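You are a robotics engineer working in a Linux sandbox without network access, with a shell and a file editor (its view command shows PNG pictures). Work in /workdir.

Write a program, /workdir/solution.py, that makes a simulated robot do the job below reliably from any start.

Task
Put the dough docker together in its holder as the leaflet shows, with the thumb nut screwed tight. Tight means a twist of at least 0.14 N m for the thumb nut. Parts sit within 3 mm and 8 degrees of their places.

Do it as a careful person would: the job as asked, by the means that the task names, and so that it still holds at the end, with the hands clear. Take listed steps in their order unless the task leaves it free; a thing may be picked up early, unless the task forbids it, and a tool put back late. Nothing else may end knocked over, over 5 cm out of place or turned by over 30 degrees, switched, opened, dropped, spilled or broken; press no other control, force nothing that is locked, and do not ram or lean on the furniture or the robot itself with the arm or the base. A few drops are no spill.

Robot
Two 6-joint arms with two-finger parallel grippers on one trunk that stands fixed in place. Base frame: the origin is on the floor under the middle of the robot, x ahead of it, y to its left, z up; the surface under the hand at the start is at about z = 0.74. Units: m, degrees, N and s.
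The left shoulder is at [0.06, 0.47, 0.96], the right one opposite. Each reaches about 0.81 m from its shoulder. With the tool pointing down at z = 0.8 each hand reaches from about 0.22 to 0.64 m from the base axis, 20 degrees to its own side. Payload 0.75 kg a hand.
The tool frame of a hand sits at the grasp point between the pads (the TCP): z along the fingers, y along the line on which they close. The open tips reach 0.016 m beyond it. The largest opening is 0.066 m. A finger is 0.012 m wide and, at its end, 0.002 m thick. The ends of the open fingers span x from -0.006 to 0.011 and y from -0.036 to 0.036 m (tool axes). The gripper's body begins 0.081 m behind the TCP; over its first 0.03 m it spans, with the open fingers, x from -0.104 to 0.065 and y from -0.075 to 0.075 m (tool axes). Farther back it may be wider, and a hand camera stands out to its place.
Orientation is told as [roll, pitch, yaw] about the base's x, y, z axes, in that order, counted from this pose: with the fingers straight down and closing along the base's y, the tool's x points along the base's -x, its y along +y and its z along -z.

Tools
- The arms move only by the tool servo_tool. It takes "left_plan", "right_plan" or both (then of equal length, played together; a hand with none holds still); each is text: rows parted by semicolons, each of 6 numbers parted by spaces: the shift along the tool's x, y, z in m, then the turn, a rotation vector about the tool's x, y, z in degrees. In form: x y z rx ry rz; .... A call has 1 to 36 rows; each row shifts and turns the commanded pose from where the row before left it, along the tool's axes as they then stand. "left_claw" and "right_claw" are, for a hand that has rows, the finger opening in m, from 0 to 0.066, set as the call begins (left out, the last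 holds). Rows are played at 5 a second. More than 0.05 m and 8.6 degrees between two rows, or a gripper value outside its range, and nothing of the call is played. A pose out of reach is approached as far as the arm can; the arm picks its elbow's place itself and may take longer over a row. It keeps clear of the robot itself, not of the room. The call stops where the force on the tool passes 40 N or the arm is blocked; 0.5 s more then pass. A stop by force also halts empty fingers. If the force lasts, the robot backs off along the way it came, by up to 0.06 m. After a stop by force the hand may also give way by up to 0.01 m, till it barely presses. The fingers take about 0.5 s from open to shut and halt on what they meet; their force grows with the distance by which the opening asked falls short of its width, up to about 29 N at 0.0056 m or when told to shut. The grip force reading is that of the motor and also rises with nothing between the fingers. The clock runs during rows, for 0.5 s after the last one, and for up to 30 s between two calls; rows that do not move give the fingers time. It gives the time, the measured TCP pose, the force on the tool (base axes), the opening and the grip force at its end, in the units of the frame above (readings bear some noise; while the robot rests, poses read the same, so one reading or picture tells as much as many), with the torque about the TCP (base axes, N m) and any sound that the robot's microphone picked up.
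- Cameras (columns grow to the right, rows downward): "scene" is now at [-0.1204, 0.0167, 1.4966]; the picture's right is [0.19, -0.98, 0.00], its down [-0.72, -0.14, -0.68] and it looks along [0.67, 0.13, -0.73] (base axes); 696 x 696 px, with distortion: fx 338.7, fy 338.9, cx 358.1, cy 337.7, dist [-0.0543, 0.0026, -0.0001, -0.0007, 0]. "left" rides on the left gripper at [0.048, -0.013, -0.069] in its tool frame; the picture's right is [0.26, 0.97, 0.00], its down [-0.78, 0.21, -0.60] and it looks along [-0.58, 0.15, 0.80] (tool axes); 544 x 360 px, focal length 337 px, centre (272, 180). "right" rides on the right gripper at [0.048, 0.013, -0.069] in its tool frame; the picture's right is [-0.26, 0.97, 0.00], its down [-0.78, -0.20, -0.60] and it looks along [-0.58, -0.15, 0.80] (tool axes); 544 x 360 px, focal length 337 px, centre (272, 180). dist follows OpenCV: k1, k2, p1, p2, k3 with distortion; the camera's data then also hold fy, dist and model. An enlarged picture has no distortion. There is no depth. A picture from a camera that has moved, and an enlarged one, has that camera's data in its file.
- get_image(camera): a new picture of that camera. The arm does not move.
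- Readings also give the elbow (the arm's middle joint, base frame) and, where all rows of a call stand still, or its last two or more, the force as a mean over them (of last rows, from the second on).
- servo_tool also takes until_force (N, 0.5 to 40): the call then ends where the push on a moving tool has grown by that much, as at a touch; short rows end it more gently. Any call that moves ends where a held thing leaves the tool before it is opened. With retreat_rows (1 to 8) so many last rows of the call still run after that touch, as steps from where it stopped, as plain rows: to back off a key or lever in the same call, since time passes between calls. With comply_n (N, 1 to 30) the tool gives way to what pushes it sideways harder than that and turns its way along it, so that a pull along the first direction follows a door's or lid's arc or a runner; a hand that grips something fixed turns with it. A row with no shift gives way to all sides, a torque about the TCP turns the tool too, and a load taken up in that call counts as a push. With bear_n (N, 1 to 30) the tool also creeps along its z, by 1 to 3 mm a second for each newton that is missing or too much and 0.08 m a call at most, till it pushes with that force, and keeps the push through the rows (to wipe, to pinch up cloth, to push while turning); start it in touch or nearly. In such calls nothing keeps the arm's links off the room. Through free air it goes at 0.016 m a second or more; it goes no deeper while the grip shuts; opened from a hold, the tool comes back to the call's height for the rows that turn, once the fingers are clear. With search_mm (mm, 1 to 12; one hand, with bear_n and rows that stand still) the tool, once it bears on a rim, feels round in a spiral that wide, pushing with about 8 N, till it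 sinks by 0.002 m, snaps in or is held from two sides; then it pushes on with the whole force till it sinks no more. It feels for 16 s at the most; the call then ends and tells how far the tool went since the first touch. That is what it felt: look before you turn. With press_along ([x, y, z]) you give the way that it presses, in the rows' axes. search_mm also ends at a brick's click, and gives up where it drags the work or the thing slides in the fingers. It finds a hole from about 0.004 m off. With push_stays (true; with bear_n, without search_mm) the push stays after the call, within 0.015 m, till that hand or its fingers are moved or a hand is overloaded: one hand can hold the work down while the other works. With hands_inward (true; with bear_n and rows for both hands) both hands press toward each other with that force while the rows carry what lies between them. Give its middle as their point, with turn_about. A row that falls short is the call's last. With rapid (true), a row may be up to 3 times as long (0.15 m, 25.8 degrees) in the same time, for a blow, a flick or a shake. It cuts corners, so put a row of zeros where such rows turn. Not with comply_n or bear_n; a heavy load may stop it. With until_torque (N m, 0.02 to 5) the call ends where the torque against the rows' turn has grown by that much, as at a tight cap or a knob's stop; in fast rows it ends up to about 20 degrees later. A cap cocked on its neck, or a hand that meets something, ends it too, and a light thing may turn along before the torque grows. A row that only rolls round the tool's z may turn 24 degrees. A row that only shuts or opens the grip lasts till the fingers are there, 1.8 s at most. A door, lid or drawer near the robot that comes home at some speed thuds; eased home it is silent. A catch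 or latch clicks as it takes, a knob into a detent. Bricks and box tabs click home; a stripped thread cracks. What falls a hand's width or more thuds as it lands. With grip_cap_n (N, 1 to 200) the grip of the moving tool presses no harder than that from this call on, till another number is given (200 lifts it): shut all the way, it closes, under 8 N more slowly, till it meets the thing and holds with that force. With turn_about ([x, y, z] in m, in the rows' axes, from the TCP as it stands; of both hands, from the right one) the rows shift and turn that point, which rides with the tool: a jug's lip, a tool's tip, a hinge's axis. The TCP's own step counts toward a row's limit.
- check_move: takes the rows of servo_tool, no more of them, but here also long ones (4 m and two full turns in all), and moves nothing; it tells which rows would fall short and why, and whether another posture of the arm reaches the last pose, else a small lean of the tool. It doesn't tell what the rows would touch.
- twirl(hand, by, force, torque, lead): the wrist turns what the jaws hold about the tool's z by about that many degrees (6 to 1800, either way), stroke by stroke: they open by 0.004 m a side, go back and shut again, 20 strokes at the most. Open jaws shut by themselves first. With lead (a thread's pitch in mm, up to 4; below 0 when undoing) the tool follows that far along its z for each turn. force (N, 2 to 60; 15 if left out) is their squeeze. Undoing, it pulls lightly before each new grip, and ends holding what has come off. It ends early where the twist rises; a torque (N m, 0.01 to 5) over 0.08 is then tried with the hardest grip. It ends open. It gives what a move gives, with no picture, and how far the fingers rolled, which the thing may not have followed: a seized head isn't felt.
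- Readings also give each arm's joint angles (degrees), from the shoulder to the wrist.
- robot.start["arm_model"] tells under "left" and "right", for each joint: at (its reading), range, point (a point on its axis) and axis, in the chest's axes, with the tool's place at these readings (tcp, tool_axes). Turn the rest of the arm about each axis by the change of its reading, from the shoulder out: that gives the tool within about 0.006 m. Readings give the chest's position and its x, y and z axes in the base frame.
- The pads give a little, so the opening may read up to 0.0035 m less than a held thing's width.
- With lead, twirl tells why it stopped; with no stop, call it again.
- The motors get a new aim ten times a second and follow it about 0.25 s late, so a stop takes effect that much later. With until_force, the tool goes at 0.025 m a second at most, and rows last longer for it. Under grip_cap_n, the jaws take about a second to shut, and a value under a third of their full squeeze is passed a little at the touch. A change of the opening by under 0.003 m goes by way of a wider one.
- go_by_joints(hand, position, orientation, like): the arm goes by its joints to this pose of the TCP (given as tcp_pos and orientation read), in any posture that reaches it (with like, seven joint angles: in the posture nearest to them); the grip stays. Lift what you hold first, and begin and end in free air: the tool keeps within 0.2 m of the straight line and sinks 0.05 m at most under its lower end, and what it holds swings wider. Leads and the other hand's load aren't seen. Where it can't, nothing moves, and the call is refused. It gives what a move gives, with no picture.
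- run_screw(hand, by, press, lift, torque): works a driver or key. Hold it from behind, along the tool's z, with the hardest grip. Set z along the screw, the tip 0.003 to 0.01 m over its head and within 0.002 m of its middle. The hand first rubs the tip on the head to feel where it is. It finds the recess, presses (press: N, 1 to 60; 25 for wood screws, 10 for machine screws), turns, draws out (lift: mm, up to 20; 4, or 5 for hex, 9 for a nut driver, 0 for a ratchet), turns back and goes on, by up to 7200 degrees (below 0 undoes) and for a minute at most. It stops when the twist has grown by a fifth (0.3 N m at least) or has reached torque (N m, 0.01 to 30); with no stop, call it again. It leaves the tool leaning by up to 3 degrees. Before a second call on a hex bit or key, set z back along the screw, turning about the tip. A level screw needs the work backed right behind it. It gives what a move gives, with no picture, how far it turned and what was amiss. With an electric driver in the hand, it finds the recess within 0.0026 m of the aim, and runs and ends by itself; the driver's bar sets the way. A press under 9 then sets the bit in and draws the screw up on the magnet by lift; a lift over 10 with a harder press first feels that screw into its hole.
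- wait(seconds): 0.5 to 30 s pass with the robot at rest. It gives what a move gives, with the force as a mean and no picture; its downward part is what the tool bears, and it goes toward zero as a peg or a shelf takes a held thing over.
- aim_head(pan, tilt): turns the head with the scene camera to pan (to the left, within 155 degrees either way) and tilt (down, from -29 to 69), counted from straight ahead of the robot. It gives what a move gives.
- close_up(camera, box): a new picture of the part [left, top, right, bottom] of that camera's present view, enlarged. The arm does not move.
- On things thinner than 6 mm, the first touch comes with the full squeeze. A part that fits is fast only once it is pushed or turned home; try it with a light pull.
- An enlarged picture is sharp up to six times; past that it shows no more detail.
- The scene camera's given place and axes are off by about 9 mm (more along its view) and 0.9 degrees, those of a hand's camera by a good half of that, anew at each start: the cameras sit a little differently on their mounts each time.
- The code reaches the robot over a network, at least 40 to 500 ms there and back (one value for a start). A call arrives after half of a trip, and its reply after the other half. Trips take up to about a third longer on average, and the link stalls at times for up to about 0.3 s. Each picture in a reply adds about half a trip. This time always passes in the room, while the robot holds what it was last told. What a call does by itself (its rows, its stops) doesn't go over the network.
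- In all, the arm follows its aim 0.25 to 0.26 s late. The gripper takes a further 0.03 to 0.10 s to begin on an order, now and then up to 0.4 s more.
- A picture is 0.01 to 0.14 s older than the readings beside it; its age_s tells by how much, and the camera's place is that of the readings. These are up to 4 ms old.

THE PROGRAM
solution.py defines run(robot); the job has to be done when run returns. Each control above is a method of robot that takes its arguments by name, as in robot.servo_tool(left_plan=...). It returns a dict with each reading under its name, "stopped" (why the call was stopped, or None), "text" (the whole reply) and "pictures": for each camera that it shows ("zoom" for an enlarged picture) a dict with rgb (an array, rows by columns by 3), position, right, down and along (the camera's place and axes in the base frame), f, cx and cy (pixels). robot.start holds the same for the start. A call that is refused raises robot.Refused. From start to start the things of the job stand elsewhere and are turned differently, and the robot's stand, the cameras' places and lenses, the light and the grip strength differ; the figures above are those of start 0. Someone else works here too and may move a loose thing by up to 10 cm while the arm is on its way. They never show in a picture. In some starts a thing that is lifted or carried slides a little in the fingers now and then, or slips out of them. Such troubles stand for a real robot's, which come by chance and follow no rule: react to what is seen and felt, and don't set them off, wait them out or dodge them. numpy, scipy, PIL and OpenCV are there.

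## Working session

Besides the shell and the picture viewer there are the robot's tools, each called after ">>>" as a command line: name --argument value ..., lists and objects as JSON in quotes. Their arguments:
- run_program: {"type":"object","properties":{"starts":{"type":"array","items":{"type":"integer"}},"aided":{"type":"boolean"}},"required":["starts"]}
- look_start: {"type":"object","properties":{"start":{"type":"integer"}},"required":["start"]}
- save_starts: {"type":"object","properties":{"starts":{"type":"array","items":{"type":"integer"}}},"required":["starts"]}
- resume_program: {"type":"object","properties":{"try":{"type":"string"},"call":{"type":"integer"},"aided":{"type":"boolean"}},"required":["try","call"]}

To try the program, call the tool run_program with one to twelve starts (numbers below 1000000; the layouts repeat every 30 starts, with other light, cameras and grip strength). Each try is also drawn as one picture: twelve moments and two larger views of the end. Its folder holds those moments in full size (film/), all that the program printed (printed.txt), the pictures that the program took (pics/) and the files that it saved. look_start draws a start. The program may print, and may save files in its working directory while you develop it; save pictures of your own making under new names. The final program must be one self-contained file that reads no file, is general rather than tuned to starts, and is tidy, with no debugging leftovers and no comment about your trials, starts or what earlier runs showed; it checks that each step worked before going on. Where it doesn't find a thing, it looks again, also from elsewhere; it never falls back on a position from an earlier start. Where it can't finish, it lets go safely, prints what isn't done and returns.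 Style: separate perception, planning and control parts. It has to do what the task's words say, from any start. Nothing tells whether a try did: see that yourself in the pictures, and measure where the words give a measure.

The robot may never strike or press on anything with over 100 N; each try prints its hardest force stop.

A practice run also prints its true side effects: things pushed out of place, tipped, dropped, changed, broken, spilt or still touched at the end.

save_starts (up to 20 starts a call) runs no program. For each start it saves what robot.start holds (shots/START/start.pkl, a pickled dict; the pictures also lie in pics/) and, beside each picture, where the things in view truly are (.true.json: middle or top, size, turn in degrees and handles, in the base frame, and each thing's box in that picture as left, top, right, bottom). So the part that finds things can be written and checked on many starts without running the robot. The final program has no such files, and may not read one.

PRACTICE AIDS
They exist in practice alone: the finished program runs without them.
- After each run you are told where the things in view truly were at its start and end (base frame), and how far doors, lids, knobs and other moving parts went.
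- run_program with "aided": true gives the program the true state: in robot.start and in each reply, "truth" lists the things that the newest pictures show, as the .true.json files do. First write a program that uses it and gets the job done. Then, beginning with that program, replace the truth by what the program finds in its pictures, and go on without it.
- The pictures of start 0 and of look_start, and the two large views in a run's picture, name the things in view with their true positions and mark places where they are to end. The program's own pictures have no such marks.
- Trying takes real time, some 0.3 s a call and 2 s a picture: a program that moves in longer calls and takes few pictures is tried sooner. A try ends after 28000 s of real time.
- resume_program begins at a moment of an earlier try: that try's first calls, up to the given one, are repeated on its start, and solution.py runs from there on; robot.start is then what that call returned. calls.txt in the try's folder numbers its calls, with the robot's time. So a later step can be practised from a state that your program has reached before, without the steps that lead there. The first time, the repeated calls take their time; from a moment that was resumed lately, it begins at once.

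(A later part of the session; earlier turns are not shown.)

```bash
cd /workdir; cat dev/src/10_geometry.py dev/src/60_job.py dev/src/54_survey.py
```

```text
"""Assemble the dough docker on its upright axle and screw the thumb nut tight."""
import itertools
from contextlib import suppress
from dataclasses import dataclass, field, replace
from functools import cache, cached_property

import cv2
import numpy as np
from scipy.ndimage import gaussian_filter1d, maximum_filter
from scipy.spatial.transform import Rotation

# ======================================================================================
# Geometry: poses, the arms' kinematics and the shapes of the things (metres, radians)
# ======================================================================================

MM = 0.001
DEG = np.pi / 180
EX, EY, UP = np.eye(3)
TOOL_DOWN = np.diag([-1.0, 1.0, -1.0])
HANDS = ("left", "right")
TABLE_Z = 0.74


def vec(*values):
    return np.array(values, float)


def unit(v):
    return v / (np.linalg.norm(v, axis=-1, keepdims=True) + 1e-12)


def norm(v):
    return float(np.linalg.norm(v))


def turn(rotvec):
    return cv2.Rodrigues(np.asarray(rotvec, float))[0]


def rotvec(matrix):
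    return Rotation.from_matrix(matrix).as_rotvec()


def rot_axis(angle, i, j):
    matrix = np.zeros(np.shape(angle) + (3, 3)) + np.eye(3)
    matrix[..., i, i] = matrix[..., j, j] = np.cos(angle)
    matrix[..., j, i] = np.sin(angle)
    matrix[..., i, j] = -np.sin(angle)
    return matrix


def rot_z(angle):
    return rot_axis(angle, 0, 1)


def rot_y(angle):
    return rot_axis(angle, 2, 0)


def turn_between(a, b):
    """The smallest rotation that takes the unit vector a to b."""
    axis = np.cross(a, b)
    return turn(unit(axis) * np.arctan2(norm(axis), a @ b))


def angle_between(a, b):
    return float(np.arccos(np.clip(unit(a) @ unit(b), -1, 1)))


def wrap(angle, period=2 * np.pi):
    return (angle + period / 2) % period - period / 2


def radial(angles):
    return np.stack([np.cos(angles), np.sin(angles), np.zeros_like(angles)], -1)


@dataclass(frozen=True)
class Pose:
    """A place and axes; kinematics and planning also use arrays of them."""
    p: np.ndarray
    R: np.ndarray = field(default_factory=lambda: np.eye(3))

    def __matmul__(self, other):
        return Pose(self.p + self.R @ other.p, self.R @ other.R)

    def inverse(self):
        return Pose(-self.R.T @ self.p, self.R.T)

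    def out(self, points):
        """Points given in this frame, in the parent frame."""
        return points @ self.R.T + self.p

    def into(self, points):
        """Points given in the parent frame, in this frame."""
        return (points - self.p) @ self.R

    def shifted(self, shift):
        return Pose(self.p + shift, self.R)

    def turned(self, rotation, pivot):
        return Pose(pivot + rotation @ (self.p - pivot), rotation @ self.R)

    def toward(self, other, share):
        return Pose(self.p + share * (other.p - self.p), self.R @ turn(share * rotvec(self.R.T @ other.R)))

    @property
    def axis(self):
        return self.R[..., 2]

    @property
    def yaw(self):
        return float(np.arctan2(self.R[1, 0], self.R[0, 0]))


ORIGIN = Pose(np.zeros(3))


class Kinematics:
    """Waist, shoulder, elbow and a three-joint wrist; all angles are zero with the arm straight up."""

    def __init__(self, model, chest):
        points = np.array(model["point"]) + chest
        self.shoulder = points[1]
        self.upper = norm(points[3] - points[1])
        self.fore = norm(points[5] - points[3])
        self.hand = norm(model["tcp"] + chest - points[5])

    def links(self, q):
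        """The elbow, the wrist and the tool's pose."""
        plane = rot_z(q[..., 0])
        elbow = self.shoulder + self.upper * (plane @ rot_y(q[..., 1]))[..., 2]
        fore = plane @ rot_y(q[..., 1] + q[..., 2])
        wrist = elbow + self.fore * fore[..., 2]
        tool = fore @ rot_z(q[..., 3]) @ rot_y(q[..., 4]) @ rot_z(q[..., 5])
        return elbow, wrist, Pose(wrist + self.hand * tool[..., 2], tool)

    def forward(self, q):
        return self.links(q)[2]

    def inverse(self, pose):
        """Joint angles for a tool pose; the elbow comes out straight where it is out of reach."""
        w = pose.p - self.hand * pose.axis - self.shoulder
        cosine = ((w * w).sum(-1) - self.upper ** 2 - self.fore ** 2) / (2 * self.upper * self.fore)
        elbow = np.arccos(np.clip(cosine, -1, 1))
        waist = np.arctan2(w[..., 1], w[..., 0])
        shoulder = np.arctan2(np.hypot(w[..., 0], w[..., 1]), w[..., 2]) - np.arctan2(
            self.fore * np.sin(elbow), self.upper + self.fore * np.cos(elbow))
        m = (rot_z(waist) @ rot_y(shoulder + elbow)).swapaxes(-1, -2) @ pose.R
        return np.stack([waist, shoulder, elbow, np.arctan2(m[..., 1, 2], m[..., 0, 2]),
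                         np.arccos(np.clip(m[..., 2, 2], -1, 1)), np.arctan2(m[..., 2, 1], -m[..., 2, 0])], -1)


@dataclass(frozen=True)
class Solid:
    """A box, or a cylinder about its z, given by half its sizes."""
    pose: Pose
    half: np.ndarray
    round: bool = False

    @staticmethod
    def box(frame, low, high):
        return Solid(frame @ Pose((vec(*low) + high) / 2 * MM), (vec(*high) - low) / 2 * MM)

    @staticmethod
    def post(foot, radius, height):
        return Solid(Pose(foot + height / 2 * UP), vec(radius, radius, height / 2), True)

    def distance(self, points):
        gap = np.abs(self.pose.into(points))
        if self.round:
            gap[..., 0] = gap[..., 1] = np.hypot(gap[..., 0], gap[..., 1])
        gap = (gap - self.half)[..., 1 if self.round else 0:]
        return np.sqrt((np.maximum(gap, 0) ** 2).sum(-1)) + np.minimum(gap.max(-1), 0)

    def corners(self):
        plan = radial(np.arange(12) * 30 * DEG) if self.round else vec((1, 1, 0), (1, -1, 0), (-1, 1, 0), (-1, -1, 0))
        return self.pose.out(np.vstack([plan + UP, plan - UP]) * self.half)

    @cached_property
    def bounds(self):
        return self.corners().min(0).astype(np.float32), self.corners().max(0).astype(np.float32)


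@dataclass(frozen=True)
class Kind:
    """A kind of loose part. Its frame lies in its middle, with z along the bore."""
    name: str
    radius: float
    height: float
    grip_width: float
    channel: str
    period: float = 0.0

    @property
    def yaws(self):
        """Turns that between them cover the ways in which it may look."""
        return np.unique(np.arange(6) / 6 * self.period)


BUSH = Kind("end bush", 14 * MM, 11 * MM, 28 * MM, "red")
SPACER = Kind("wheel spacer", 10.5 * MM, 9.75 * MM, 21 * MM, "blue")
WHEEL = Kind("pin wheel", 28 * MM, 12 * MM, 34 * MM, "grey", 30 * DEG)
NUT = Kind("thumb nut", 15 * MM, 20 * MM, 29 * MM, "grey", 45 * DEG)
KINDS = (BUSH, SPACER, WHEEL, NUT)
STACK = (BUSH, WHEEL) + (SPACER, WHEEL) * 5 + (BUSH,)
ASSEMBLY = STACK + (NUT,)

BORE_RADIUS = 4.5 * MM
HUB_RADIUS = 17 * MM
AXLE_RADIUS = 4 * MM
AXLE_TOP = 193 * MM
COLLAR_TOP = 37.5 * MM
FINGER_END = vec(1.85, 0, 16) * MM
FULL_OPENING = 66 * MM
AXLE_FACE_RADIUS = 2.9 * MM
AXLE_CONE = 2 * MM
THREAD_PITCH = 1.25 * MM
THREAD_END = 9 * MM
NUT_FLUTE = 1.75 * MM
NUT_DOME = 4.3 * MM
CHAMFER = 1 * MM
LEAFLET_WIDTH, LEAFLET_HEIGHT, LEAFLET_LEAN = 0.42, 0.297, 31 * DEG


def stack_height(count):
    """How far above the table the stack ends with so many parts on it."""
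    return COLLAR_TOP + sum(kind.height for kind in ASSEMBLY[:count])


def top_drop(count):
    """How far under the axle's tip the middle of the last of so many parts lies."""
    return AXLE_TOP - stack_height(count) + ASSEMBLY[count - 1].height / 2


def holder_solids(holder, count):
    """The holder with the frame in it and so many parts on the axle. Its x points along the handle."""
    solids = [Solid.box(holder, (-35, -35, 0), (196, 35, 11)), Solid.box(holder, (-15, -20, 0), (66, 20, 28)),
              Solid.box(holder, (155, -22, 0), (176, 22, 117)), Solid.box(holder, (48, -4, 0), (56, 4, 115)),
              Solid.box(holder, (48, -4, 107), (86, 4, 115)), Solid.post(holder.p, 8 * MM, COLLAR_TOP),
              Solid(holder @ Pose(vec(142, 0, 111) * MM, rot_y(90 * DEG)), vec(13, 13, 59) * MM, True),
              Solid.post(holder.p, AXLE_RADIUS, AXLE_TOP)]
    if count:
        radius = max(kind.radius for kind in ASSEMBLY[:count])
        solids.append(Solid.post(holder.p + COLLAR_TOP * UP, radius, stack_height(count) - COLLAR_TOP))
    return solids


def leaflet_solid(foot):
    """The leaflet leans back from its foot, whose x points away from the robot."""
    return Solid.box(foot @ Pose(np.zeros(3), rot_y(LEAFLET_LEAN)), (-5, -215, 0), (150, 215, 305))


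DECK = Solid.box(ORIGIN, (-400, -800, 0), (190, 800, 840))


@dataclass(eq=False)
class Part:
    kind: Kind
    pose: Pose

    @property
    def foot(self):
        return self.pose.p - self.kind.height / 2 * self.pose.axis

    @property
    def solid(self):
        return Solid.post(self.foot, self.kind.radius, self.kind.height)


@dataclass
class World:
    """What is known of the table: the holder, the leaflet, the loose parts and how many parts are on the axle.

    `confirmed` is how many of these have been seen there.
    """
    holder: Pose = None
    leaflet: Pose = None
    parts: list = field(default_factory=list)
    count: int = 0
    confirmed: int = 0

    @property
    def tip(self):
        return self.holder.p + AXLE_TOP * UP

    def missing(self, kind):
        """How many loose parts of that kind are still to be found."""
        return ASSEMBLY[self.count:].count(kind) - sum(part.kind is kind for part in self.parts)

    @property
    def complete(self):
        return all(self.missing(kind) <= 0 for kind in KINDS)

    def is_new(self, part, doubt):
        return all(norm(part.pose.p - known.pose.p) > max(part.kind.radius + known.kind.radius, doubt * (known.kind is part.kind))
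                   for known in self.parts)

    def enter(self, parts, doubt=0.0):
        """Add those of the parts that are still missing and, though their places are in doubt, new."""
        for part in parts:
            if self.missing(part.kind) > 0 and self.is_new(part, doubt):
                self.parts.append(part)
                note("   +", part.kind.name, mm(part.pose.p))  #DEV

    def fixtures(self, count=None):
        return holder_solids(self.holder, self.count if count is None else count) + [leaflet_solid(self.leaflet)]

    def solids(self, without=None, count=None):
        """All that a hand has to keep clear of. Other people's things may stand to both sides of the parts."""
        if self.holder is None:
            return [Solid.box(ORIGIN, (190, -1000, 0), (1000, 1000, 950))]
        solids = self.fixtures(count) + [part.solid for part in self.parts if part is not without]
        for side in (1, -1):
            edge = max([0.28] + [side * (part.pose.p - self.holder.p)[1] for part in self.parts]) / MM + 50
            for near, gap, height in ((-400, 0, 42), (120, 150, 275)):
                low, high = sorted((side * (edge + gap), side * 1500))
                solids.append(Solid.box(Pose(self.holder.p), (near, low, 0), (600, high, height)))
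        return solids


# ======================================================================================
# The job
# ======================================================================================

class Job:
    """Takes one step after another, and looks over the table anew whenever one has not worked out."""

    MOST_TROUBLES = 8

    def __init__(self, robot):
        self.link = Link(robot)
        self.world = World()
        self.hands = {name: Hand(self.link, name, self.world) for name in HANDS}
        self.surveyor = Surveyor(self.link, self.world, self.hands)
        self.strategy = Strategy(self.world, {name: hand.planner for name, hand in self.hands.items()})
        self.last_hand = self.driver = None
        self.prepared = self.tight = False
        self.setbacks = (Trouble, robot.Refused)

    def hand(self, name):
        self.last_hand = name
        return self.surveyor.work(self.hands[name])

    def prepare(self):
        """Park the arms, and find each camera's place on its hand against a plain background."""
        for hand in self.hands.values():
            hand.arm.synchronise()
            calibrated = hand.camera.calibrate()
            hand.park()
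            if not calibrated and not hand.camera.calibrate():
                raise Trouble(f"the {hand.name} camera does not show the fingers")
        self.prepared = True

    def step(self):
        for part in self.world.parts:
            move = self.strategy.tidying(part)
            note("tidy", part.kind.name, mm(part.pose.p), type(move).__name__, round(move.cost, 1), mm(move.shift if isinstance(move, Drag) else move.spot)) if move else None  #DEV
            if isinstance(move, Drag):
                return self.hand(move.hand).drag(part, move)
            if isinstance(move, Relay):
                self.hand(move.grasp.hand).take(part, move.grasp)
                return self.hand(move.grasp.hand).put_down(move.spot, move.placing)
        transfer = self.strategy.next_transfer(self.last_hand)
        if transfer is None:
            raise Trouble(f"there is no {ASSEMBLY[self.world.count].name} to be had")
        hand, station, kind = self.hand(transfer.grasp.hand), transfer.station, transfer.part.kind
        note("=== part", self.world.count, kind.name, mm(transfer.part.pose.p), hand.name, "heading", dg(transfer.grasp.heading), "tilt", dg(station.tilt), "station", dg(station.heading), dg(station.stroke), "cost", round(transfer.cost, 1))  #DEV
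        headings = NutDriver.headings_of(station) if kind is NUT else [station.heading]
        tips = [hand.sight_axle(kind, heading, station.tilt) for heading in headings]
        if self.world.confirmed < self.world.count:
            return self.surveyor.count_stack(self.world.count)
        hand.take(transfer.part, transfer.grasp)
        if kind is NUT:
            self.driver = NutDriver(hand, station, tips)
            self.driver.start()
        else:
            hand.thread(tips[0], station)

    def empty_hands(self):
        """Put down what a hand still holds. What it has lost over the axle may have slid down it."""
        world = self.world
        for hand in self.hands.values():
            if hand.load is None:
                continue
            part = Part(hand.load.kind, hand.arm.pose @ hand.load.pose)
            if hand.still_holds():
                relay = self.strategy.relay_with(part, replace(hand.grasp, cost=0))
                if relay is None:
                    raise Trouble(f"there is no place to put the {part.kind.name} down")
                hand.put_down(relay.spot, relay.placing)
            else:
                hand.load = None
                if part.kind is not NUT and norm((part.pose.p - world.tip)[:2]) < 30 * MM:
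                    self.surveyor.count_stack(world.count + 1)

    def advance(self):
        if not self.prepared:
            return self.prepare()
        if self.world.count == len(ASSEMBLY):
            self.driver.screw()
            self.tight = True
            return
        self.empty_hands()
        if not self.world.complete:
            self.surveyor.survey()
        self.step()

    def do(self):
        """Work till the nut is tight, or till one step has failed too often."""
        troubles, reached = 0, 0
        while not self.tight:
            try:
                self.advance()
            except self.setbacks as trouble:
                note("TROUBLE", trouble)  #DEV
                troubles = troubles + 1 if self.world.count <= reached else 1
                reached = max(reached, self.world.count)
                if troubles == self.MOST_TROUBLES:
                    raise

    def withdraw(self):
        """Put down whatever is held and take both hands clear of the work."""
        with suppress(*self.setbacks):
            if self.world.count == len(ASSEMBLY):
                self.driver.leave()
            self.empty_hands()
        for hand in self.hands.values():
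            for _ in range(3):
                with suppress(*self.setbacks):
                    hand.park()

    def remainder(self):
        """What is still to do, in words."""
        left = [kind.name for kind in ASSEMBLY[self.world.count:]]
        return (f"put on the {', '.join(left)}; " if left else "") + "tighten the thumb nut"


def run(robot):
    job = Job(robot)
    try:
        job.do()
        print("Done: the docker is put together and its thumb nut is tight.")
    except job.setbacks as trouble:
        print(f"Not done, as {trouble}. Still to do: {job.remainder()}.")
    job.withdraw()


# ---- Looking over the table ----------------------------------------------------------------

class Surveyor:
    """Fills the world with what the head's camera and the hands' cameras show."""

    def __init__(self, link, world, hands):
        self.world, self.hands = world, hands
        self.scene = SceneCamera(link)

    def work(self, hand):
        """Get the other arm out of this one's way."""
        for other in self.hands.values():
            if other is not hand:
                other.park()
        return hand

    def find_holder(self):
        for pan in (0, 25, -25):
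            self.scene.aim(pan * DEG)
            whole = self.scene.whole()
            guesses = holder_guesses(whole)
            fit = fit_holder(whole, guesses, 12 * MM, 0.015) if guesses else None
            note("holder", fit and (round(fit.support, 2), mm(fit.pose.p)))  #DEV
            if fit and fit.support > 0.6:
                return fit.pose
        raise Trouble("the holder is not to be seen")

    def anchor(self):
        """Find the holder and the leaflet, and bring the head's camera into line with the arms' readings."""
        world, scene = self.world, self.scene
        scene.correction, world.holder = ORIGIN, None
        rough = self.find_holder()
        scene.aim(np.arctan2(rough.p[1], rough.p[0] + 0.1))
        whole = scene.whole()
        view = scene.close(whole, whole.project(rough.out(vec(80, 0, 80) * MM)), 0.16 * whole.scale(rough.p))
        seen, leaflet = fit_holder(view, [rough], 15 * MM, 0.012), fit_leaflet(whole, rough)
        note("anchor", round(seen.support, 2), round(leaflet.support, 2))  #DEV
        if seen.support < 0.6 or leaflet.support < 0.6:
            raise Trouble("the holder or its leaflet can't be made out")
        world.holder, world.leaflet, given = on_table(view, seen.pose), on_table(whole, leaflet.pose), whole.pose
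        try:
            for find_place in (self.holder_by_hand, self.axle_by_hand):
                world.holder = Pose(vec(*find_place()[:2], TABLE_Z), world.holder.R)
                scene.correction = world.holder @ seen.pose.inverse()
                whole.pose = scene.correction @ given
                world.leaflet = on_table(whole, scene.correction @ leaflet.pose)
                note("holder", mm(world.holder.p), dg(world.holder.yaw), "leaflet", mm(world.leaflet.p), dg(world.leaflet.yaw))  #DEV
        except Trouble:
            world.holder = None
            raise

    def axle_by_hand(self):
        """The axle's place as the hands that reach it find it from close by."""
        tip, places = self.world.tip, []
        for hand in self.hands.values():
            planner = hand.planner
            station = cheapest(planner.station(BUSH, tilt, tip, planner.HEADINGS) for tilt in planner.THREADING_TILTS)
            with suppress(Trouble):
                places += [self.work(hand).sight_axle(BUSH, station.heading, station.tilt).p] if station else []
        if not places:
            raise Trouble("no hand finds the axle")
        return np.mean(places, 0)

    def holder_by_hand(self):
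        """The holder's place as a hand finds it from above."""
        holder = self.world.holder
        marks = holder.out(vec(*itertools.product((-60, 80, 220), (-60, 60), (0,)), (0, 0, 193)) * MM)
        options = sorted(self.lookouts(holder.p), key=lambda option: norm((option[1].p - holder.p)[:2])
                         - in_sight(option[0].camera.outlook(option[1]), marks).mean())
        for hand, pose in options[:30:10]:
            self.work(hand).travel(pose, FULL_OPENING)
            seen = self.holder_in(hand.camera.whole())
            if seen:
                return hand.camera.trued(seen.p, seen.axis)
        raise Trouble("no hand finds the holder")

    def holder_in(self, view):
        """The holder's pose in a hand camera's view, or None."""
        holder = self.world.holder
        if in_sight(view, holder.out(vec((0, 0, 0), (80, 0, 0), (160, 0, 0)) * MM)).sum() < 2:
            return None
        guesses = [Pose(holder.p + k * UP, holder.R @ rot_z(yaw * DEG)) for k in (0, -0.015, 0.015) for yaw in (0, -5, 5)]
        fit = fit_holder(view, guesses, 0.06, 0.06)
        note("   holder by hand", round(fit.support, 2), fit.pose and (mm(fit.pose.p), dg(fit.pose.axis[:2])))  #DEV
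        show("holder", view, holder_shape, fit.pose, behind_fingers, "%.2f" % fit.support)  #DEV
        return fit.pose if fit.support > 0.63 else None

    def lookouts(self, middle):
        return [(hand, pose) for hand in self.hands.values() for pose in hand.planner.lookouts(middle, self.world.solids())]

    def table_points(self):
        """Places on the table at which a loose part may lie."""
        world = self.world
        x, y = np.meshgrid(np.arange(0.2, 0.78, 0.015), world.holder.p[1] + np.arange(-0.42, 0.39, 0.015))
        points = np.c_[x.ravel(), y.ravel(), np.full(x.size, TABLE_Z + 8 * MM)]
        return points[np.min([solid.distance(points) for solid in world.fixtures()], 0) > 12 * MM]

    def count_stack(self, most):
        """See from the side how many parts are on the axle, which may bear so many by now."""
        world = self.world
        self.work(None)
        world.count = world.confirmed = self.scene.shown_count(world.holder, world.confirmed, most)
        note("stack shows", world.count, "of", most)  #DEV

    def survey(self):
        """Find the missing parts: first with the head's camera, then with a hand's where that could not see."""
        world = self.world
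        self.work(None)
        if world.holder is None:
            self.anchor()
            self.work(None)
        whole, points, hiding = self.scene.whole(), self.table_points(), world.fixtures() + [DECK]
        known, world.parts = world.parts, []
        world.enter(distinct([item for view in self.scene.tiles(whole, points) for item in spot_parts(view, world.fixtures())]))
        world.enter([part for part in known if not clearly_seen(whole, part.pose.p[None], hiding)[0]])
        doubt = np.where(clearly_seen(whole, points, hiding), 0.03, 1.0)
        doubt *= np.exp(-np.maximum(np.linalg.norm(points - world.holder.p, axis=1) - 0.2, 0) / 0.15)
        for _ in range(8):
            note("survey", *[world.missing(kind) for kind in KINDS])  #DEV
            if world.complete:
                return
            self.search(points, doubt)

    def search(self, points, doubt):
        """Look with a hand from where most of the doubtful places show, and lower the doubt about those."""
        world, hiding = self.world, self.world.fixtures() + [DECK]
        likeliest = np.argsort(-doubt * self.hands["left"].planner.random.uniform(0.5, 1, len(doubt)))[:200]
        options = self.lookouts(points[likeliest[0]]) + self.lookouts(world.holder.p)[::3]
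        hand, pose = max(options, key=lambda o: doubt[likeliest] @ in_sight(o[0].camera.outlook(o[1]), points[likeliest], hiding))
        self.work(hand).travel(pose, FULL_OPENING)
        view = hand.camera.whole()
        seen = self.holder_in(view)
        if seen:
            view.pose, view.tool = [world.holder @ seen.inverse() @ pose for pose in (view.pose, view.tool)]
        parts = distinct(spot_parts(view, world.fixtures()))
        offsets = [known.pose.p - part.pose.p for part in parts for known in world.parts
                   if known.kind is part.kind and norm(known.pose.p - part.pose.p) < 30 * MM]
        offset = np.median(offsets, 0) if offsets and not seen else 0
        world.enter([Part(part.kind, part.pose.shifted(offset)) for part in parts], 0 if seen or offsets else 35 * MM)
        doubt[clearly_seen(view, points, hiding)] *= 0.05


def clearly_seen(view, points, solids):
    """Which places show in the view with enough around them to make out a part."""
    return np.all([in_sight(view, points + 18 * MM * offset, solids) for offset in (0, EX, -EX, EY, -EY)], 0)
```

```bash
cd /workdir; cat dev/src/40_planning.py dev/src/42_strategy.py
```

```text
# ======================================================================================
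# Planning: clearance, grasps and paths
# ======================================================================================

def hand_spheres(opening):
    """Spheres that cover the hand, in the tool's frame: rows of x, y, z and radius. The fingers come first."""
    spheres = []
    for side, depth in itertools.product((1, -1), (1.3, 5, 10, 16, 24, 33, 44, 56, 69, 82)):
        radius = (2 + 0.33 * min(depth, 60)) / 2
        rear, front = max(-3.1 - 0.353 * depth, -25), min(6.8 + 0.353 * depth, 33)
        for x in np.linspace(rear + 0.7 * radius, front - 0.7 * radius, 4):
            spheres.append((x, side * (opening / 2 / MM + 0.095 * depth + radius), 16 - depth, radius))
    spheres += [(x, y, z, 6) for x in (-25, 1, 27) for y in np.linspace(-70, 70, 12) for z in (-80, -99)]
    spheres += [(56, -11, -84, 17), (56, 11, -84, 17), (40, 0, -108, 22), (-50, 0, -112, 25), (-90, 0, -120, 37),
                (0, 0, -125, 45), (0, 0, -165, 42), (0, 0, -200, 45)]
    return np.array(spheres) * MM


FINGER_SPHERES = 80


def load_spheres(load):
    rim = radial(np.arange(12) * 30 * DEG) * (load.kind.radius - load.kind.height / 2)
    return np.c_[load.pose.out(rim), np.full(12, load.kind.height / 2)]


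def tool_axes(heading, tilt):
    """The fingers close level; a positive tilt leans the hand so that its camera comes over what it holds."""
    return rot_z(heading) @ rot_y(tilt) @ TOOL_DOWN


def grasp_pose(kind, middle, axes):
    """The tool's pose that puts the pads on an upright part, as low as the fingertips may go.

    A leaning pad takes a ring above its lower corner, and a wheel by the hub with that corner between two pins.
    """
    sine, cosine = axes[..., 2, 0], -axes[..., 2, 2]
    aside = {WHEEL: -4.9, NUT: 0}.get(kind, -2.4) * MM * np.clip(sine / 0.2, -1, 1)
    if kind is WHEEL:
        tips = kind.height / 2 + (2.7 - 4.4 * np.minimum(np.abs(sine), 0.57)) * MM
    else:
        tips = (3.5 if kind is NUT else 1.5) * MM + 5 * MM * np.abs(sine) + aside * sine
    on_pad = FINGER_END + aside[..., None] * EX - ((kind.height / 2 - tips) / cosine)[..., None] * UP
    return Pose(middle - (axes @ on_pad[..., None])[..., 0], axes)


def touch_lead(kind, direction):
    """Where a fingertip goes, from a part's middle, to move it that way: into its bore, or else behind it."""
    return 2 * MM * UP - (kind.radius + 9 * MM) * direction if kind is NUT else (kind.height / 2 - 2 * MM) * UP


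def grasp_opening(kind):
    return kind.grip_width + (9 if kind is WHEEL else 13) * MM


@dataclass
class Grasp:
    """How to take a part or put it down: the hand comes from `back` beyond a point just above it."""
    hand: str
    heading: float
    tilt: float
    back: np.ndarray
    cost: float


@dataclass
class Station:
    """How the hand stands at the axle; with the nut it turns clockwise from there by `stroke`."""
    heading: float
    tilt: float
    stroke: float
    cost: float


@dataclass
class Drag:
    """How to move a part along the table by `shift`, with one corner of an open finger `lead` from its middle."""
    hand: str
    heading: float
    axes: np.ndarray
    corner: np.ndarray
    lead: np.ndarray
    back: np.ndarray
    shift: np.ndarray
    cost: float

    def pose(self, part):
        return Pose(part.pose.p + self.lead - self.axes @ self.corner, self.axes)


class Planner:
    """Plans for one arm among the solids that it is given."""

    LOW = vec(-110, -60, 18, -150, 17, -168) * DEG
    HIGH = vec(110, 79.5, 158, 150, 122, 168) * DEG
    HEADINGS = np.arange(72) * 5 * DEG
    TILTS = np.arange(-45, 41, 5) * DEG
    THREADING_TILTS = np.arange(10, 41, 5) * DEG
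    SCREWING_TILTS = np.arange(-40, 21, 5) * DEG

    def __init__(self, hand, kinematics, camera_mount):
        self.hand, self.kinematics, self.camera_mount = hand, kinematics, camera_mount
        foot = kinematics.shoulder * vec(1, 1, 0)
        self.body = [DECK, Solid.post(foot, 0.112, 0.92), Solid.post(foot, 0.075, 1.03)]
        self.random = np.random.default_rng(0)
        self.failures = []

    def strain(self, q):
        """How awkward a posture is: infinite beyond the limits, high near a stretched elbow or a straight wrist."""
        allowed = ((q > self.LOW) & (q < self.HIGH)).all(-1)
        room = np.minimum(q - self.LOW, self.HIGH - q) / (vec(10, 6, 30, 40, 20, 16) * DEG)
        return np.where(allowed, (np.maximum(1 - room, 0) ** 2).sum(-1) * 2, np.inf)

    def clearance(self, q, spheres, solids, tips_down=False):
        """The least room around the hand and forearm, less what the hand's true place may be off."""
        elbow, wrist, tool = self.kinematics.links(q)
        forearm = wrist[:, None] + vec(0.2, 0.4, 0.6, 0.8)[:, None] * (elbow - wrist)[:, None]
        points = np.concatenate([spheres[:, :3] @ tool.R.swapaxes(1, 2) + tool.p[:, None], forearm], 1)
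        doubt = MM + 0.06 * np.minimum(np.linalg.norm(spheres[:, :3] - FINGER_END, axis=1), 0.13)
        radii = np.r_[spheres[:, 3] + doubt, [0.05] * 4]
        room = (points[..., 2] - TABLE_Z - radii)[:, FINGER_SPHERES if tips_down else 0:].min(1)
        flat = points.reshape(-1, 3)
        columns = np.ascontiguousarray(flat.T, np.float32)
        reach = np.tile(radii + AMPLE_ROOM, len(q)).astype(np.float32)
        room = np.minimum(room, AMPLE_ROOM)
        for solid in solids + self.body:
            low, high = solid.bounds
            near = np.flatnonzero((columns[2] - reach < high[2]) & (columns[0] - reach < high[0]) & (columns[0] + reach > low[0]))
            near = near[(columns[1, near] - reach[near] < high[1]) & (columns[1, near] + reach[near] > low[1])]
            np.minimum.at(room, near // len(radii), solid.distance(flat[near]) - radii[near % len(radii)])
        return room

    def pose_costs(self, poses, spheres, solids, tips_down=False, live=None, spare=0.0):
        """The cost of each of an array of tool poses; infinite where the arm can't take it."""
        q = self.kinematics.inverse(poses)
        cost = self.strain(q)
        if live is not None:
            cost[~live] = np.inf
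        valid = np.isfinite(cost)
        if valid.any():
            room = self.clearance(q[valid], spheres, solids, tips_down)
            cost[valid] += np.where(room > 0, 5 * np.exp((spare - np.abs(room)) / (4 * MM)), np.inf)
        return cost

    def sight_costs(self, poses, part, solids, live):
        """A cost for each pose from which the hand's camera would see the part badly."""
        axes = poses.R[live]
        eye = poses.p[live] + axes @ self.camera_mount.p
        local = ((part.pose.p - eye)[:, None] @ axes @ self.camera_mount.R)[:, 0]
        outside = ((np.abs(local[:, :2]) + part.kind.radius + 6 * MM) / local[:, 2:] - FIELD_OF_VIEW).max(1)
        shares = np.linspace(0.15, 0.8, 9)
        points = eye[:, None] + shares[:, None] * (part.pose.p - eye)[:, None]
        near = [solid for solid in solids if solid.distance(part.pose.p.copy()) < 0.13] or solids
        gaps = np.min([solid.distance(points) for solid in near], 0)
        cost = np.zeros(len(live))
        cost[live] = 20 * np.maximum(outside, 0) + 3 * np.clip(1 - gaps / (shares * part.kind.radius), 0, 2).max(1) ** 2
        return cost

    def failure_costs(self, place, headings):
        """A cost for the headings that have failed at that place."""
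        return sum(2.0 * (np.abs(wrap(headings - heading)) < 25 * DEG) for spot, heading in self.failures if norm(spot - place) < 25 * MM)

    def approaches(self, near, part, spheres, solids, live):
        """For each of an array of poses, the best way back from it to a roomy place, and that way's cost."""
        backs = HOVER * unit(np.vstack([UP] + [UP + lean * radial(np.arange(0, 360, 40) * DEG) for lean in (0.45, 1.2)]))
        index = np.flatnonzero(live)
        axes = np.repeat(near.R[index], len(backs), 0)
        halfway, hover = [Pose((near.p[index, None] + share * backs).reshape(-1, 3), axes) for share in (0.4, 1)]
        costs = self.pose_costs(halfway, spheres, solids)
        costs = np.maximum(costs, self.pose_costs(hover, spheres, solids, live=np.isfinite(costs), spare=HOVER_ROOM))
        costs = (costs + self.sight_costs(hover, part, solids, np.isfinite(costs))).reshape(len(index), len(backs))
        costs += 1 - backs[:, 2] / HOVER + np.abs(near.R[index, :, 1] @ backs.T) / HOVER
        choice, cost = np.zeros(len(live), int), np.full(len(live), np.inf)
        choice[index], cost[index] = costs.argmin(1), costs.min(1) / 2
        return backs[choice], cost

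    def grasp_costs(self, part, axes, solids):
        """For an array of tool axes: the poses just above the part, and the cost of taking it from each."""
        at = grasp_pose(part.kind, part.pose.p, axes)
        near, spheres = at.shifted(near_rise(part.kind) * UP), hand_spheres(grasp_opening(part.kind))
        cost = self.pose_costs(at, spheres, solids, True)
        cost = np.maximum(cost, self.pose_costs(near, spheres, solids, True, np.isfinite(cost)))
        return near, cost + self.sight_costs(near, part, solids, np.isfinite(cost))

    def squared(self, wheel, grasp, solids):
        """The grasp, turned as far as there is room so that each fingertip comes between two of the wheel's pins."""
        headings = grasp.heading + np.arange(-24, 25, 2) * DEG
        cost = self.grasp_costs(wheel, tool_axes(headings, np.full(len(headings), grasp.tilt)), solids)[1]
        cost += (wrap(headings - wheel.pose.yaw - WHEEL.period / 2, WHEEL.period) / (4 * DEG)) ** 2 + np.abs(headings - grasp.heading)
        return replace(grasp, heading=headings[cost.argmin()]) if np.isfinite(cost.min()) else grasp

    def grasps(self, part, solids, tilts):
        """The best way to take a part at each tilt."""
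        heading, tilt = [x.ravel() for x in np.meshgrid(self.HEADINGS, tilts)]
        near, cost = self.grasp_costs(part, tool_axes(heading, tilt), solids)
        cost += self.failure_costs(part.pose.p, heading)
        runner_up = np.sort(cost.reshape(len(tilts), -1), 1)[:, 1].repeat(len(self.HEADINGS))
        spheres = hand_spheres(grasp_opening(part.kind))
        backs, extra = self.approaches(near, part, spheres, solids, np.isfinite(cost) & (cost <= runner_up))
        cost = cost + extra
        best = [min(np.flatnonzero(tilt == t), key=cost.__getitem__) for t in tilts]
        return [Grasp(self.hand, heading[i], tilt[i], backs[i], cost[i]) for i in best if np.isfinite(cost[i])]

    def reach_costs(self, kind, places, tilts):
        """For each place, the least strain with which the hand gets there, whatever may stand in its way."""
        heading, tilt = [x.ravel() for x in np.meshgrid(self.HEADINGS[::3], tilts)]
        at = grasp_pose(kind, places[:, None], tool_axes(heading, tilt))
        return self.strain(self.kinematics.inverse(Pose(at.p, np.broadcast_to(at.R, at.p.shape + (3,))))).min(1)

    def station(self, kind, tilt, tip, headings):
        """The best of the headings for putting a part over the axle, and for guiding it down or turning it."""
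        def costs(turned, drop):
            at = grasp_pose(kind, tip + (kind.height / 2 - drop) * UP, tool_axes(headings - turned, np.full(len(headings), tilt)))
            q = self.kinematics.inverse(at)
            return self.strain(q) + 0.2 * np.abs(q[:, 3])

        stations = []
        leaning = ((tilt - (0 if kind is NUT else 20 * DEG)) / ((28 if kind is NUT else 18) * DEG)) ** 2
        for stroke, extra in ((180 * DEG, 0), (135 * DEG, 0.3), (90 * DEG, 1), (70 * DEG, 4)) if kind is NUT else ((0, 0),):
            poses = [(0, -0.025)] + ([(t, 0.005) for t in np.linspace(-12 * DEG, stroke, 12)] if stroke else [(0, 0), (0, GUIDED)])
            each = np.array([costs(*pose) for pose in poses])
            cost = (each.mean(0) + each.max(0)) / 2 + extra + leaning + self.failure_costs(tip, headings)
            stations.append(Station(headings[cost.argmin()], tilt, stroke, cost.min()))
        return min(stations, key=lambda station: station.cost)

    def touches(self, part, lead, side, solids):
        """Ways to set a corner of one open finger so far from the part's middle, as drags of no length."""
        spheres, top = hand_spheres(FULL_OPENING), part.pose.p + lead
        solids = solids + [part.solid] * (part.kind is NUT)
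        angles = self.random.uniform((-180, -55, -55), (180, 55, 55), (4000, 3)) * DEG
        for spread in (10, 5, 2.5, 0):
            axes = rot_z(angles[:, 0]) @ rot_axis(angles[:, 1], 1, 2) @ rot_y(angles[:, 2]) @ TOOL_DOWN
            rises = axes[:, 2]
            corners = FINGER_END + side * (FULL_OPENING / 2 + MM) * EY - 4.9 * MM * np.sign(rises[:, :1]) * EX
            pointed = (np.abs(rises[:, 0]) > 0.2) & (side * rises[:, 1] < 0.04) & (rises[:, 2] < -0.5)
            at = Pose(top - (axes @ corners[..., None])[..., 0], axes)
            cost = self.pose_costs(at, spheres - vec(0, 0, 0, spread * MM), solids, True, pointed, spread * MM)
            cost += self.sight_costs(at, part, solids, np.isfinite(cost)) / 2 + self.failure_costs(part.pose.p, angles[:, 0])
            if spread:
                best = angles[np.argsort(cost)[:60]]
                angles = np.vstack([best + self.random.normal(size=best.shape) * spread * DEG * (k > 0) for k in range(10)])
        near = at.shifted(touch_rise(part.kind) * UP)
        cost = np.maximum(cost, self.pose_costs(near, spheres, solids, True, np.isfinite(cost)))
        backs, extra = self.approaches(near, part, spheres, solids, np.isfinite(cost) & (cost <= np.sort(cost)[50]))
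        cost = cost + extra
        return [Drag(self.hand, angles[i, 0], axes[i], corners[i], lead, backs[i], np.zeros(3), cost[i])
                for i in np.argsort(cost)[:100] if np.isfinite(cost[i])]

    def drag(self, part, touches, shift, solids):
        """The best of the touches for drawing a part by that shift and leaving it there, or None."""
        if not touches:
            return None
        at = Pose(np.array([t.pose(part).p for t in touches]), np.array([t.axes for t in touches]))
        worst = np.zeros(len(touches))
        for offset in [shift + HOVER / 2 * UP] + list(np.linspace(shift, 0 * shift, int(norm(shift) / 0.015) + 2)):
            worst = np.maximum(worst, self.pose_costs(at.shifted(offset), hand_spheres(FULL_OPENING), solids, True, np.isfinite(worst)))
        return cheapest(replace(touch, shift=shift, cost=(touch.cost + cost) / 2) for touch, cost in zip(touches, worst))

    def guided_depth(self, seat, room, solids):
        """How far down the `room` on the axle the hand can go with a part, so that it has only a short way to fall."""
        depths = np.linspace(np.clip(GUIDED, room - GUIDED, room), min(room, 18 * MM), 16)
        poses = Pose(seat.p - depths[:, None] * UP, np.broadcast_to(seat.R, (len(depths), 3, 3)))
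        q = self.kinematics.inverse(poses)
        clear = (self.clearance(q, hand_spheres(FULL_OPENING), solids) > MM) & np.isfinite(self.strain(q))
        return depths[clear.argmax() if clear.any() else -1]

    def widest_opening(self, pose, opening, solids):
        """The full opening if there is room for it at that pose, else the given one."""
        room = self.clearance(self.kinematics.inverse(pose)[None], hand_spheres(FULL_OPENING), solids)[0]
        return FULL_OPENING if room > 2 * HOVER_ROOM else opening

    def within_reach(self, pose):
        """The pose, leant about the fingertips as little as keeps the elbow bent."""
        pivot = pose.out(FINGER_END)
        for _ in range(16):
            q = self.kinematics.inverse(pose)
            if q[2] > self.LOW[2] - 2 * DEG and q[1] < self.HIGH[1]:
                break
            pose = pose.turned(turn(0.5 * DEG * unit(np.cross(self.kinematics.shoulder - pivot, pose.axis))), pivot)
        return pose

    def lookouts(self, middle, solids):
        """Tool poses, well above all things, from which the hand's camera looks down around that point."""
        count = 2500
        places = middle * vec(1, 1, 0) + self.random.uniform((-0.2, -0.25, 1.0), (0.2, 0.25, 1.03), (count, 3))
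        poses = Pose(places, tool_axes(self.random.uniform(0, 360, count) * DEG, self.random.uniform(-10, 35, count) * DEG))
        costs = self.pose_costs(poses, hand_spheres(FULL_OPENING) + vec(0, 0, 0, 15 * MM), solids)
        return [Pose(poses.p[i], poses.R[i]) for i in np.flatnonzero(costs < 0.5)[:250]]

    def is_free(self, a, b, spheres, solids, room):
        count = int(np.abs((b - a) * vec(0.7, 0.7, 0.5, 0.25, 0.25, 0.13)).sum() / 0.012) + 2
        return self.clearance(np.linspace(a, b, count), spheres, solids).min() > room

    def route(self, start, goal, spheres, solids):
        """Joint waypoints of a clear way from start to goal, or None."""
        ends = self.clearance(np.array([start, goal]), spheres, solids)
        rooms = np.minimum(ends - 1.5 * MM, TRAVEL_ROOM)
        if self.is_free(start, goal, spheres, solids, TRAVEL_ROOM):
            return [start, goal]
        exits = [self.way_out(q, spheres, solids, room) for q, room in zip((start, goal), rooms)]
        if None in exits:
            return None
        middle = self.connect(exits[0][-1], exits[1][-1], spheres, solids)
        return middle and exits[0][:-1] + middle + exits[1][-2::-1]

    def way_out(self, q, spheres, solids, room):
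        """Waypoints from a narrow place to one with room to travel, climbing the clearance."""
        way = [q]
        for _ in range(14):
            here = self.clearance(way[-1][None], spheres, solids)[0]
            if here > TRAVEL_ROOM + 4 * MM:
                return way
            steps = way[-1] + self.random.normal(size=(60, 6)) * vec(1, 1, 1.5, 3, 3, 4) * DEG
            steps = steps[((steps > np.minimum(self.LOW, q)) & (steps < np.maximum(self.HIGH, q))).all(1)]
            for i in np.argsort(-self.clearance(steps, spheres, solids))[:5]:
                if self.is_free(way[-1], steps[i], spheres, solids, room):
                    way.append(steps[i])
                    break
        return None

    def connect(self, a, b, spheres, solids):
        """The shortest of some clear ways between two roomy postures, by way of raised ones."""
        def length(way):
            return np.abs(np.diff(way, axis=0) / JOINT_SPEEDS).max(1).sum()

        def raised(q, spread):
            step = self.random.normal(size=6) * vec(8, 8, 10, 10, 10, 15) * spread * DEG
            return np.clip(q + step - vec(0, 1, 0.4, 0, -0.6, 0) * self.random.uniform(3, 30) * DEG, self.LOW, self.HIGH)

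        for spread in (0.3, 1, 2):
            ways = [[a, b]] + [[a, raised(a + self.random.uniform() * (b - a), spread), b] for _ in range(25)]
            ways += [[a, raised(a, spread), raised(b, spread), b] for _ in range(40)]
            for way in sorted(ways, key=length):
                if all(self.is_free(p, q, spheres, solids, TRAVEL_ROOM) for p, q in zip(way, way[1:])):
                    return way
        return None


HOVER = 45 * MM
HOVER_ROOM = 4 * MM
GUIDED = 70 * MM
FIELD_OF_VIEW = vec(0.8, 0.53)
TRAVEL_ROOM = 18 * MM
AMPLE_ROOM = 26 * MM
JOINT_SPEEDS = vec(22, 22, 28, 40, 40, 40) * DEG


def near_rise(kind):
    """How far above the grasp the fingertips clear the part's top."""
    return kind.height + 4 * MM


def touch_rise(kind):
    """The same above the place from which a fingertip moves the part."""
    return (13 if kind is NUT else 8) * MM


# ---- Choosing what to do next ----------------------------------------------------------

@dataclass
class Transfer:
    """Take a part from the table to the axle."""
    part: Part
    grasp: Grasp
    station: Station
    cost: float


@dataclass
class Relay:
    """Take a part to a handier spot on the table."""
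    part: Part
    grasp: Grasp
    spot: np.ndarray
    placing: Grasp
    cost: float


class Strategy:
    """Chooses the part, the hand and the way. Parts that lie awkwardly are moved while the axle is still bare."""

    DETOUR = 2.5

    def __init__(self, world, planners):
        self.world, self.planners = world, planners
        self._stations = {}

    def stations(self, planner, kind):
        """The usable station at each tilt. All wheels are to end with their pins in line."""
        headings = self.world.holder.yaw + (np.arange(12) + 0.5) * kind.period if kind is WHEEL else planner.HEADINGS
        key = (planner.hand, len(planner.failures), kind, *np.round(self.world.tip, 3))
        if key not in self._stations:
            tilts = planner.SCREWING_TILTS if kind is NUT else planner.THREADING_TILTS
            stations = [planner.station(kind, tilt, self.world.tip, headings) for tilt in tilts]
            self._stations[key] = {station.tilt: station for station in stations if np.isfinite(station.cost)}
        return self._stations[key]

    def transfers(self, part, solids):
        found = []
        for planner in self.planners.values():
            stations = self.stations(planner, part.kind)
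            for grasp in planner.grasps(part, solids, list(stations)) if stations else ():
                found.append(Transfer(part, grasp, stations[grasp.tilt], grasp.cost + stations[grasp.tilt].cost))
        return found

    def transfer_cost(self, part, solids):
        """By how much the best transfer of a part is worse than that of one that lies ideally."""
        ideal = min(s.cost for planner in self.planners.values() for s in self.stations(planner, part.kind).values())
        return min([transfer.cost for transfer in self.transfers(part, solids)] + [np.inf]) - ideal

    def lifts(self, part, solids):
        """All ways to take the part up, the best first."""
        grasps = [g for planner in self.planners.values() for g in planner.grasps(part, solids, planner.TILTS)]
        return sorted(grasps, key=lambda grasp: grasp.cost + (grasp.tilt / (50 * DEG)) ** 2)

    def free_spots(self, part, room):
        """Places on the table with so much room around the part, the nearest first."""
        world = self.world
        x, y = np.meshgrid(np.arange(0.25, world.leaflet.p[0], 0.02), world.holder.p[1] + np.arange(-0.34, 0.3, 0.02))
        spots = np.c_[x.ravel(), y.ravel(), np.full(x.size, TABLE_Z + part.kind.height / 2)]
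        gaps = np.min([solid.distance(spots) for solid in world.solids(part)], 0)
        spots = spots[gaps > part.kind.radius + room]
        return spots[np.argsort(np.linalg.norm(spots - part.pose.p, axis=1))]

    def handy(self, kind, spots):
        """Which spots lie well within the reach of a hand that also gets to the axle."""
        costs = [planner.reach_costs(kind, spots, [tilt]) + station.cost
                 for planner in self.planners.values() for tilt, station in self.stations(planner, kind).items()]
        return np.min(costs, 0) < np.min(costs) + 0.8

    def relay_with(self, part, grasp):
        """Where to put down a part that is held with that grasp, or None."""
        planner, world = self.planners[grasp.hand], self.world
        spots = self.free_spots(part, 30 * MM)
        strain = planner.reach_costs(part.kind, spots, [grasp.tilt])
        spots = spots[self.handy(part.kind, spots) & (strain < strain.min() + 1.5)]
        relays = []
        for spot in spots[::len(spots) // 12 + 1]:
            placed = Part(part.kind, Pose(spot))
            for placing in planner.grasps(placed, world.solids(part), [grasp.tilt]):
                onward = self.transfer_cost(placed, world.solids(part, len(STACK)))
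                relays.append(Relay(part, grasp, spot, placing, grasp.cost + placing.cost / 2 + onward))
            if relays and relays[-1].cost < grasp.cost + 0.7:
                break
        return cheapest(relays)

    def relay(self, part):
        lifts = self.lifts(part, self.world.solids(part))
        return next(filter(None, (self.relay_with(part, grasp) for grasp in lifts[:4])), None)

    def drag(self, part):
        """A way to draw the part along the table to where it can be taken up, or None."""
        world, kind = self.world, part.kind
        solids = world.solids(part)

        @cache
        def touches(planner, *lead):
            return [touch for side in (1, -1) for touch in planner.touches(part, vec(*lead), side, solids)]

        drags = []
        for direction in radial(np.arange(24) * 15 * DEG):
            way = part.pose.p + np.arange(0, 0.24, 0.01)[:, None] * direction
            gaps = np.min([solid.distance(way + 3 * MM * UP) for solid in solids], 0) - kind.radius
            blocked = np.flatnonzero(gaps < np.minimum(gaps[0] + (np.arange(len(way)) - 1) * MM, 4 * MM))
            for spot in way[4:min([len(way), *blocked]):3]:
                drag = cheapest(planner.drag(part, touches(planner, *touch_lead(kind, direction)), spot - part.pose.p, solids)
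                                for planner in self.planners.values())
                if drag is None:
                    break
                lifts = self.lifts(Part(kind, Pose(spot)), solids)
                if lifts:
                    drags.append(replace(drag, cost=drag.cost + lifts[0].cost + 8 * norm(drag.shift)))
                    if lifts[0].cost < 1:
                        break
        return cheapest(drags)

    def tidying(self, part):
        """A relay or a drag that makes the part easier to bring to the axle, or None."""
        direct = self.transfer_cost(part, self.world.solids(part, len(STACK)))
        if direct < self.DETOUR + 1:
            return None
        relay = self.relay(part)
        bound = min(direct, relay.cost + self.DETOUR) if relay else direct
        drag = self.drag(part) if bound > 3 * self.DETOUR else None
        if drag and drag.cost + self.DETOUR < bound:
            return drag
        return relay if bound < direct else None

    def next_transfer(self, hand):
        """The best transfer of the kind of part that comes next; the hand that is at work is preferred."""
        parts = [part for part in self.world.parts if part.kind is ASSEMBLY[self.world.count]]
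        transfers = [transfer for part in parts for transfer in self.transfers(part, self.world.solids(part))]
        return min(transfers, key=lambda transfer: transfer.cost - 0.5 * (transfer.grasp.hand == hand), default=None)


def cheapest(plans):
    return min((plan for plan in plans if plan and np.isfinite(plan.cost)), key=lambda plan: plan.cost, default=None)
```

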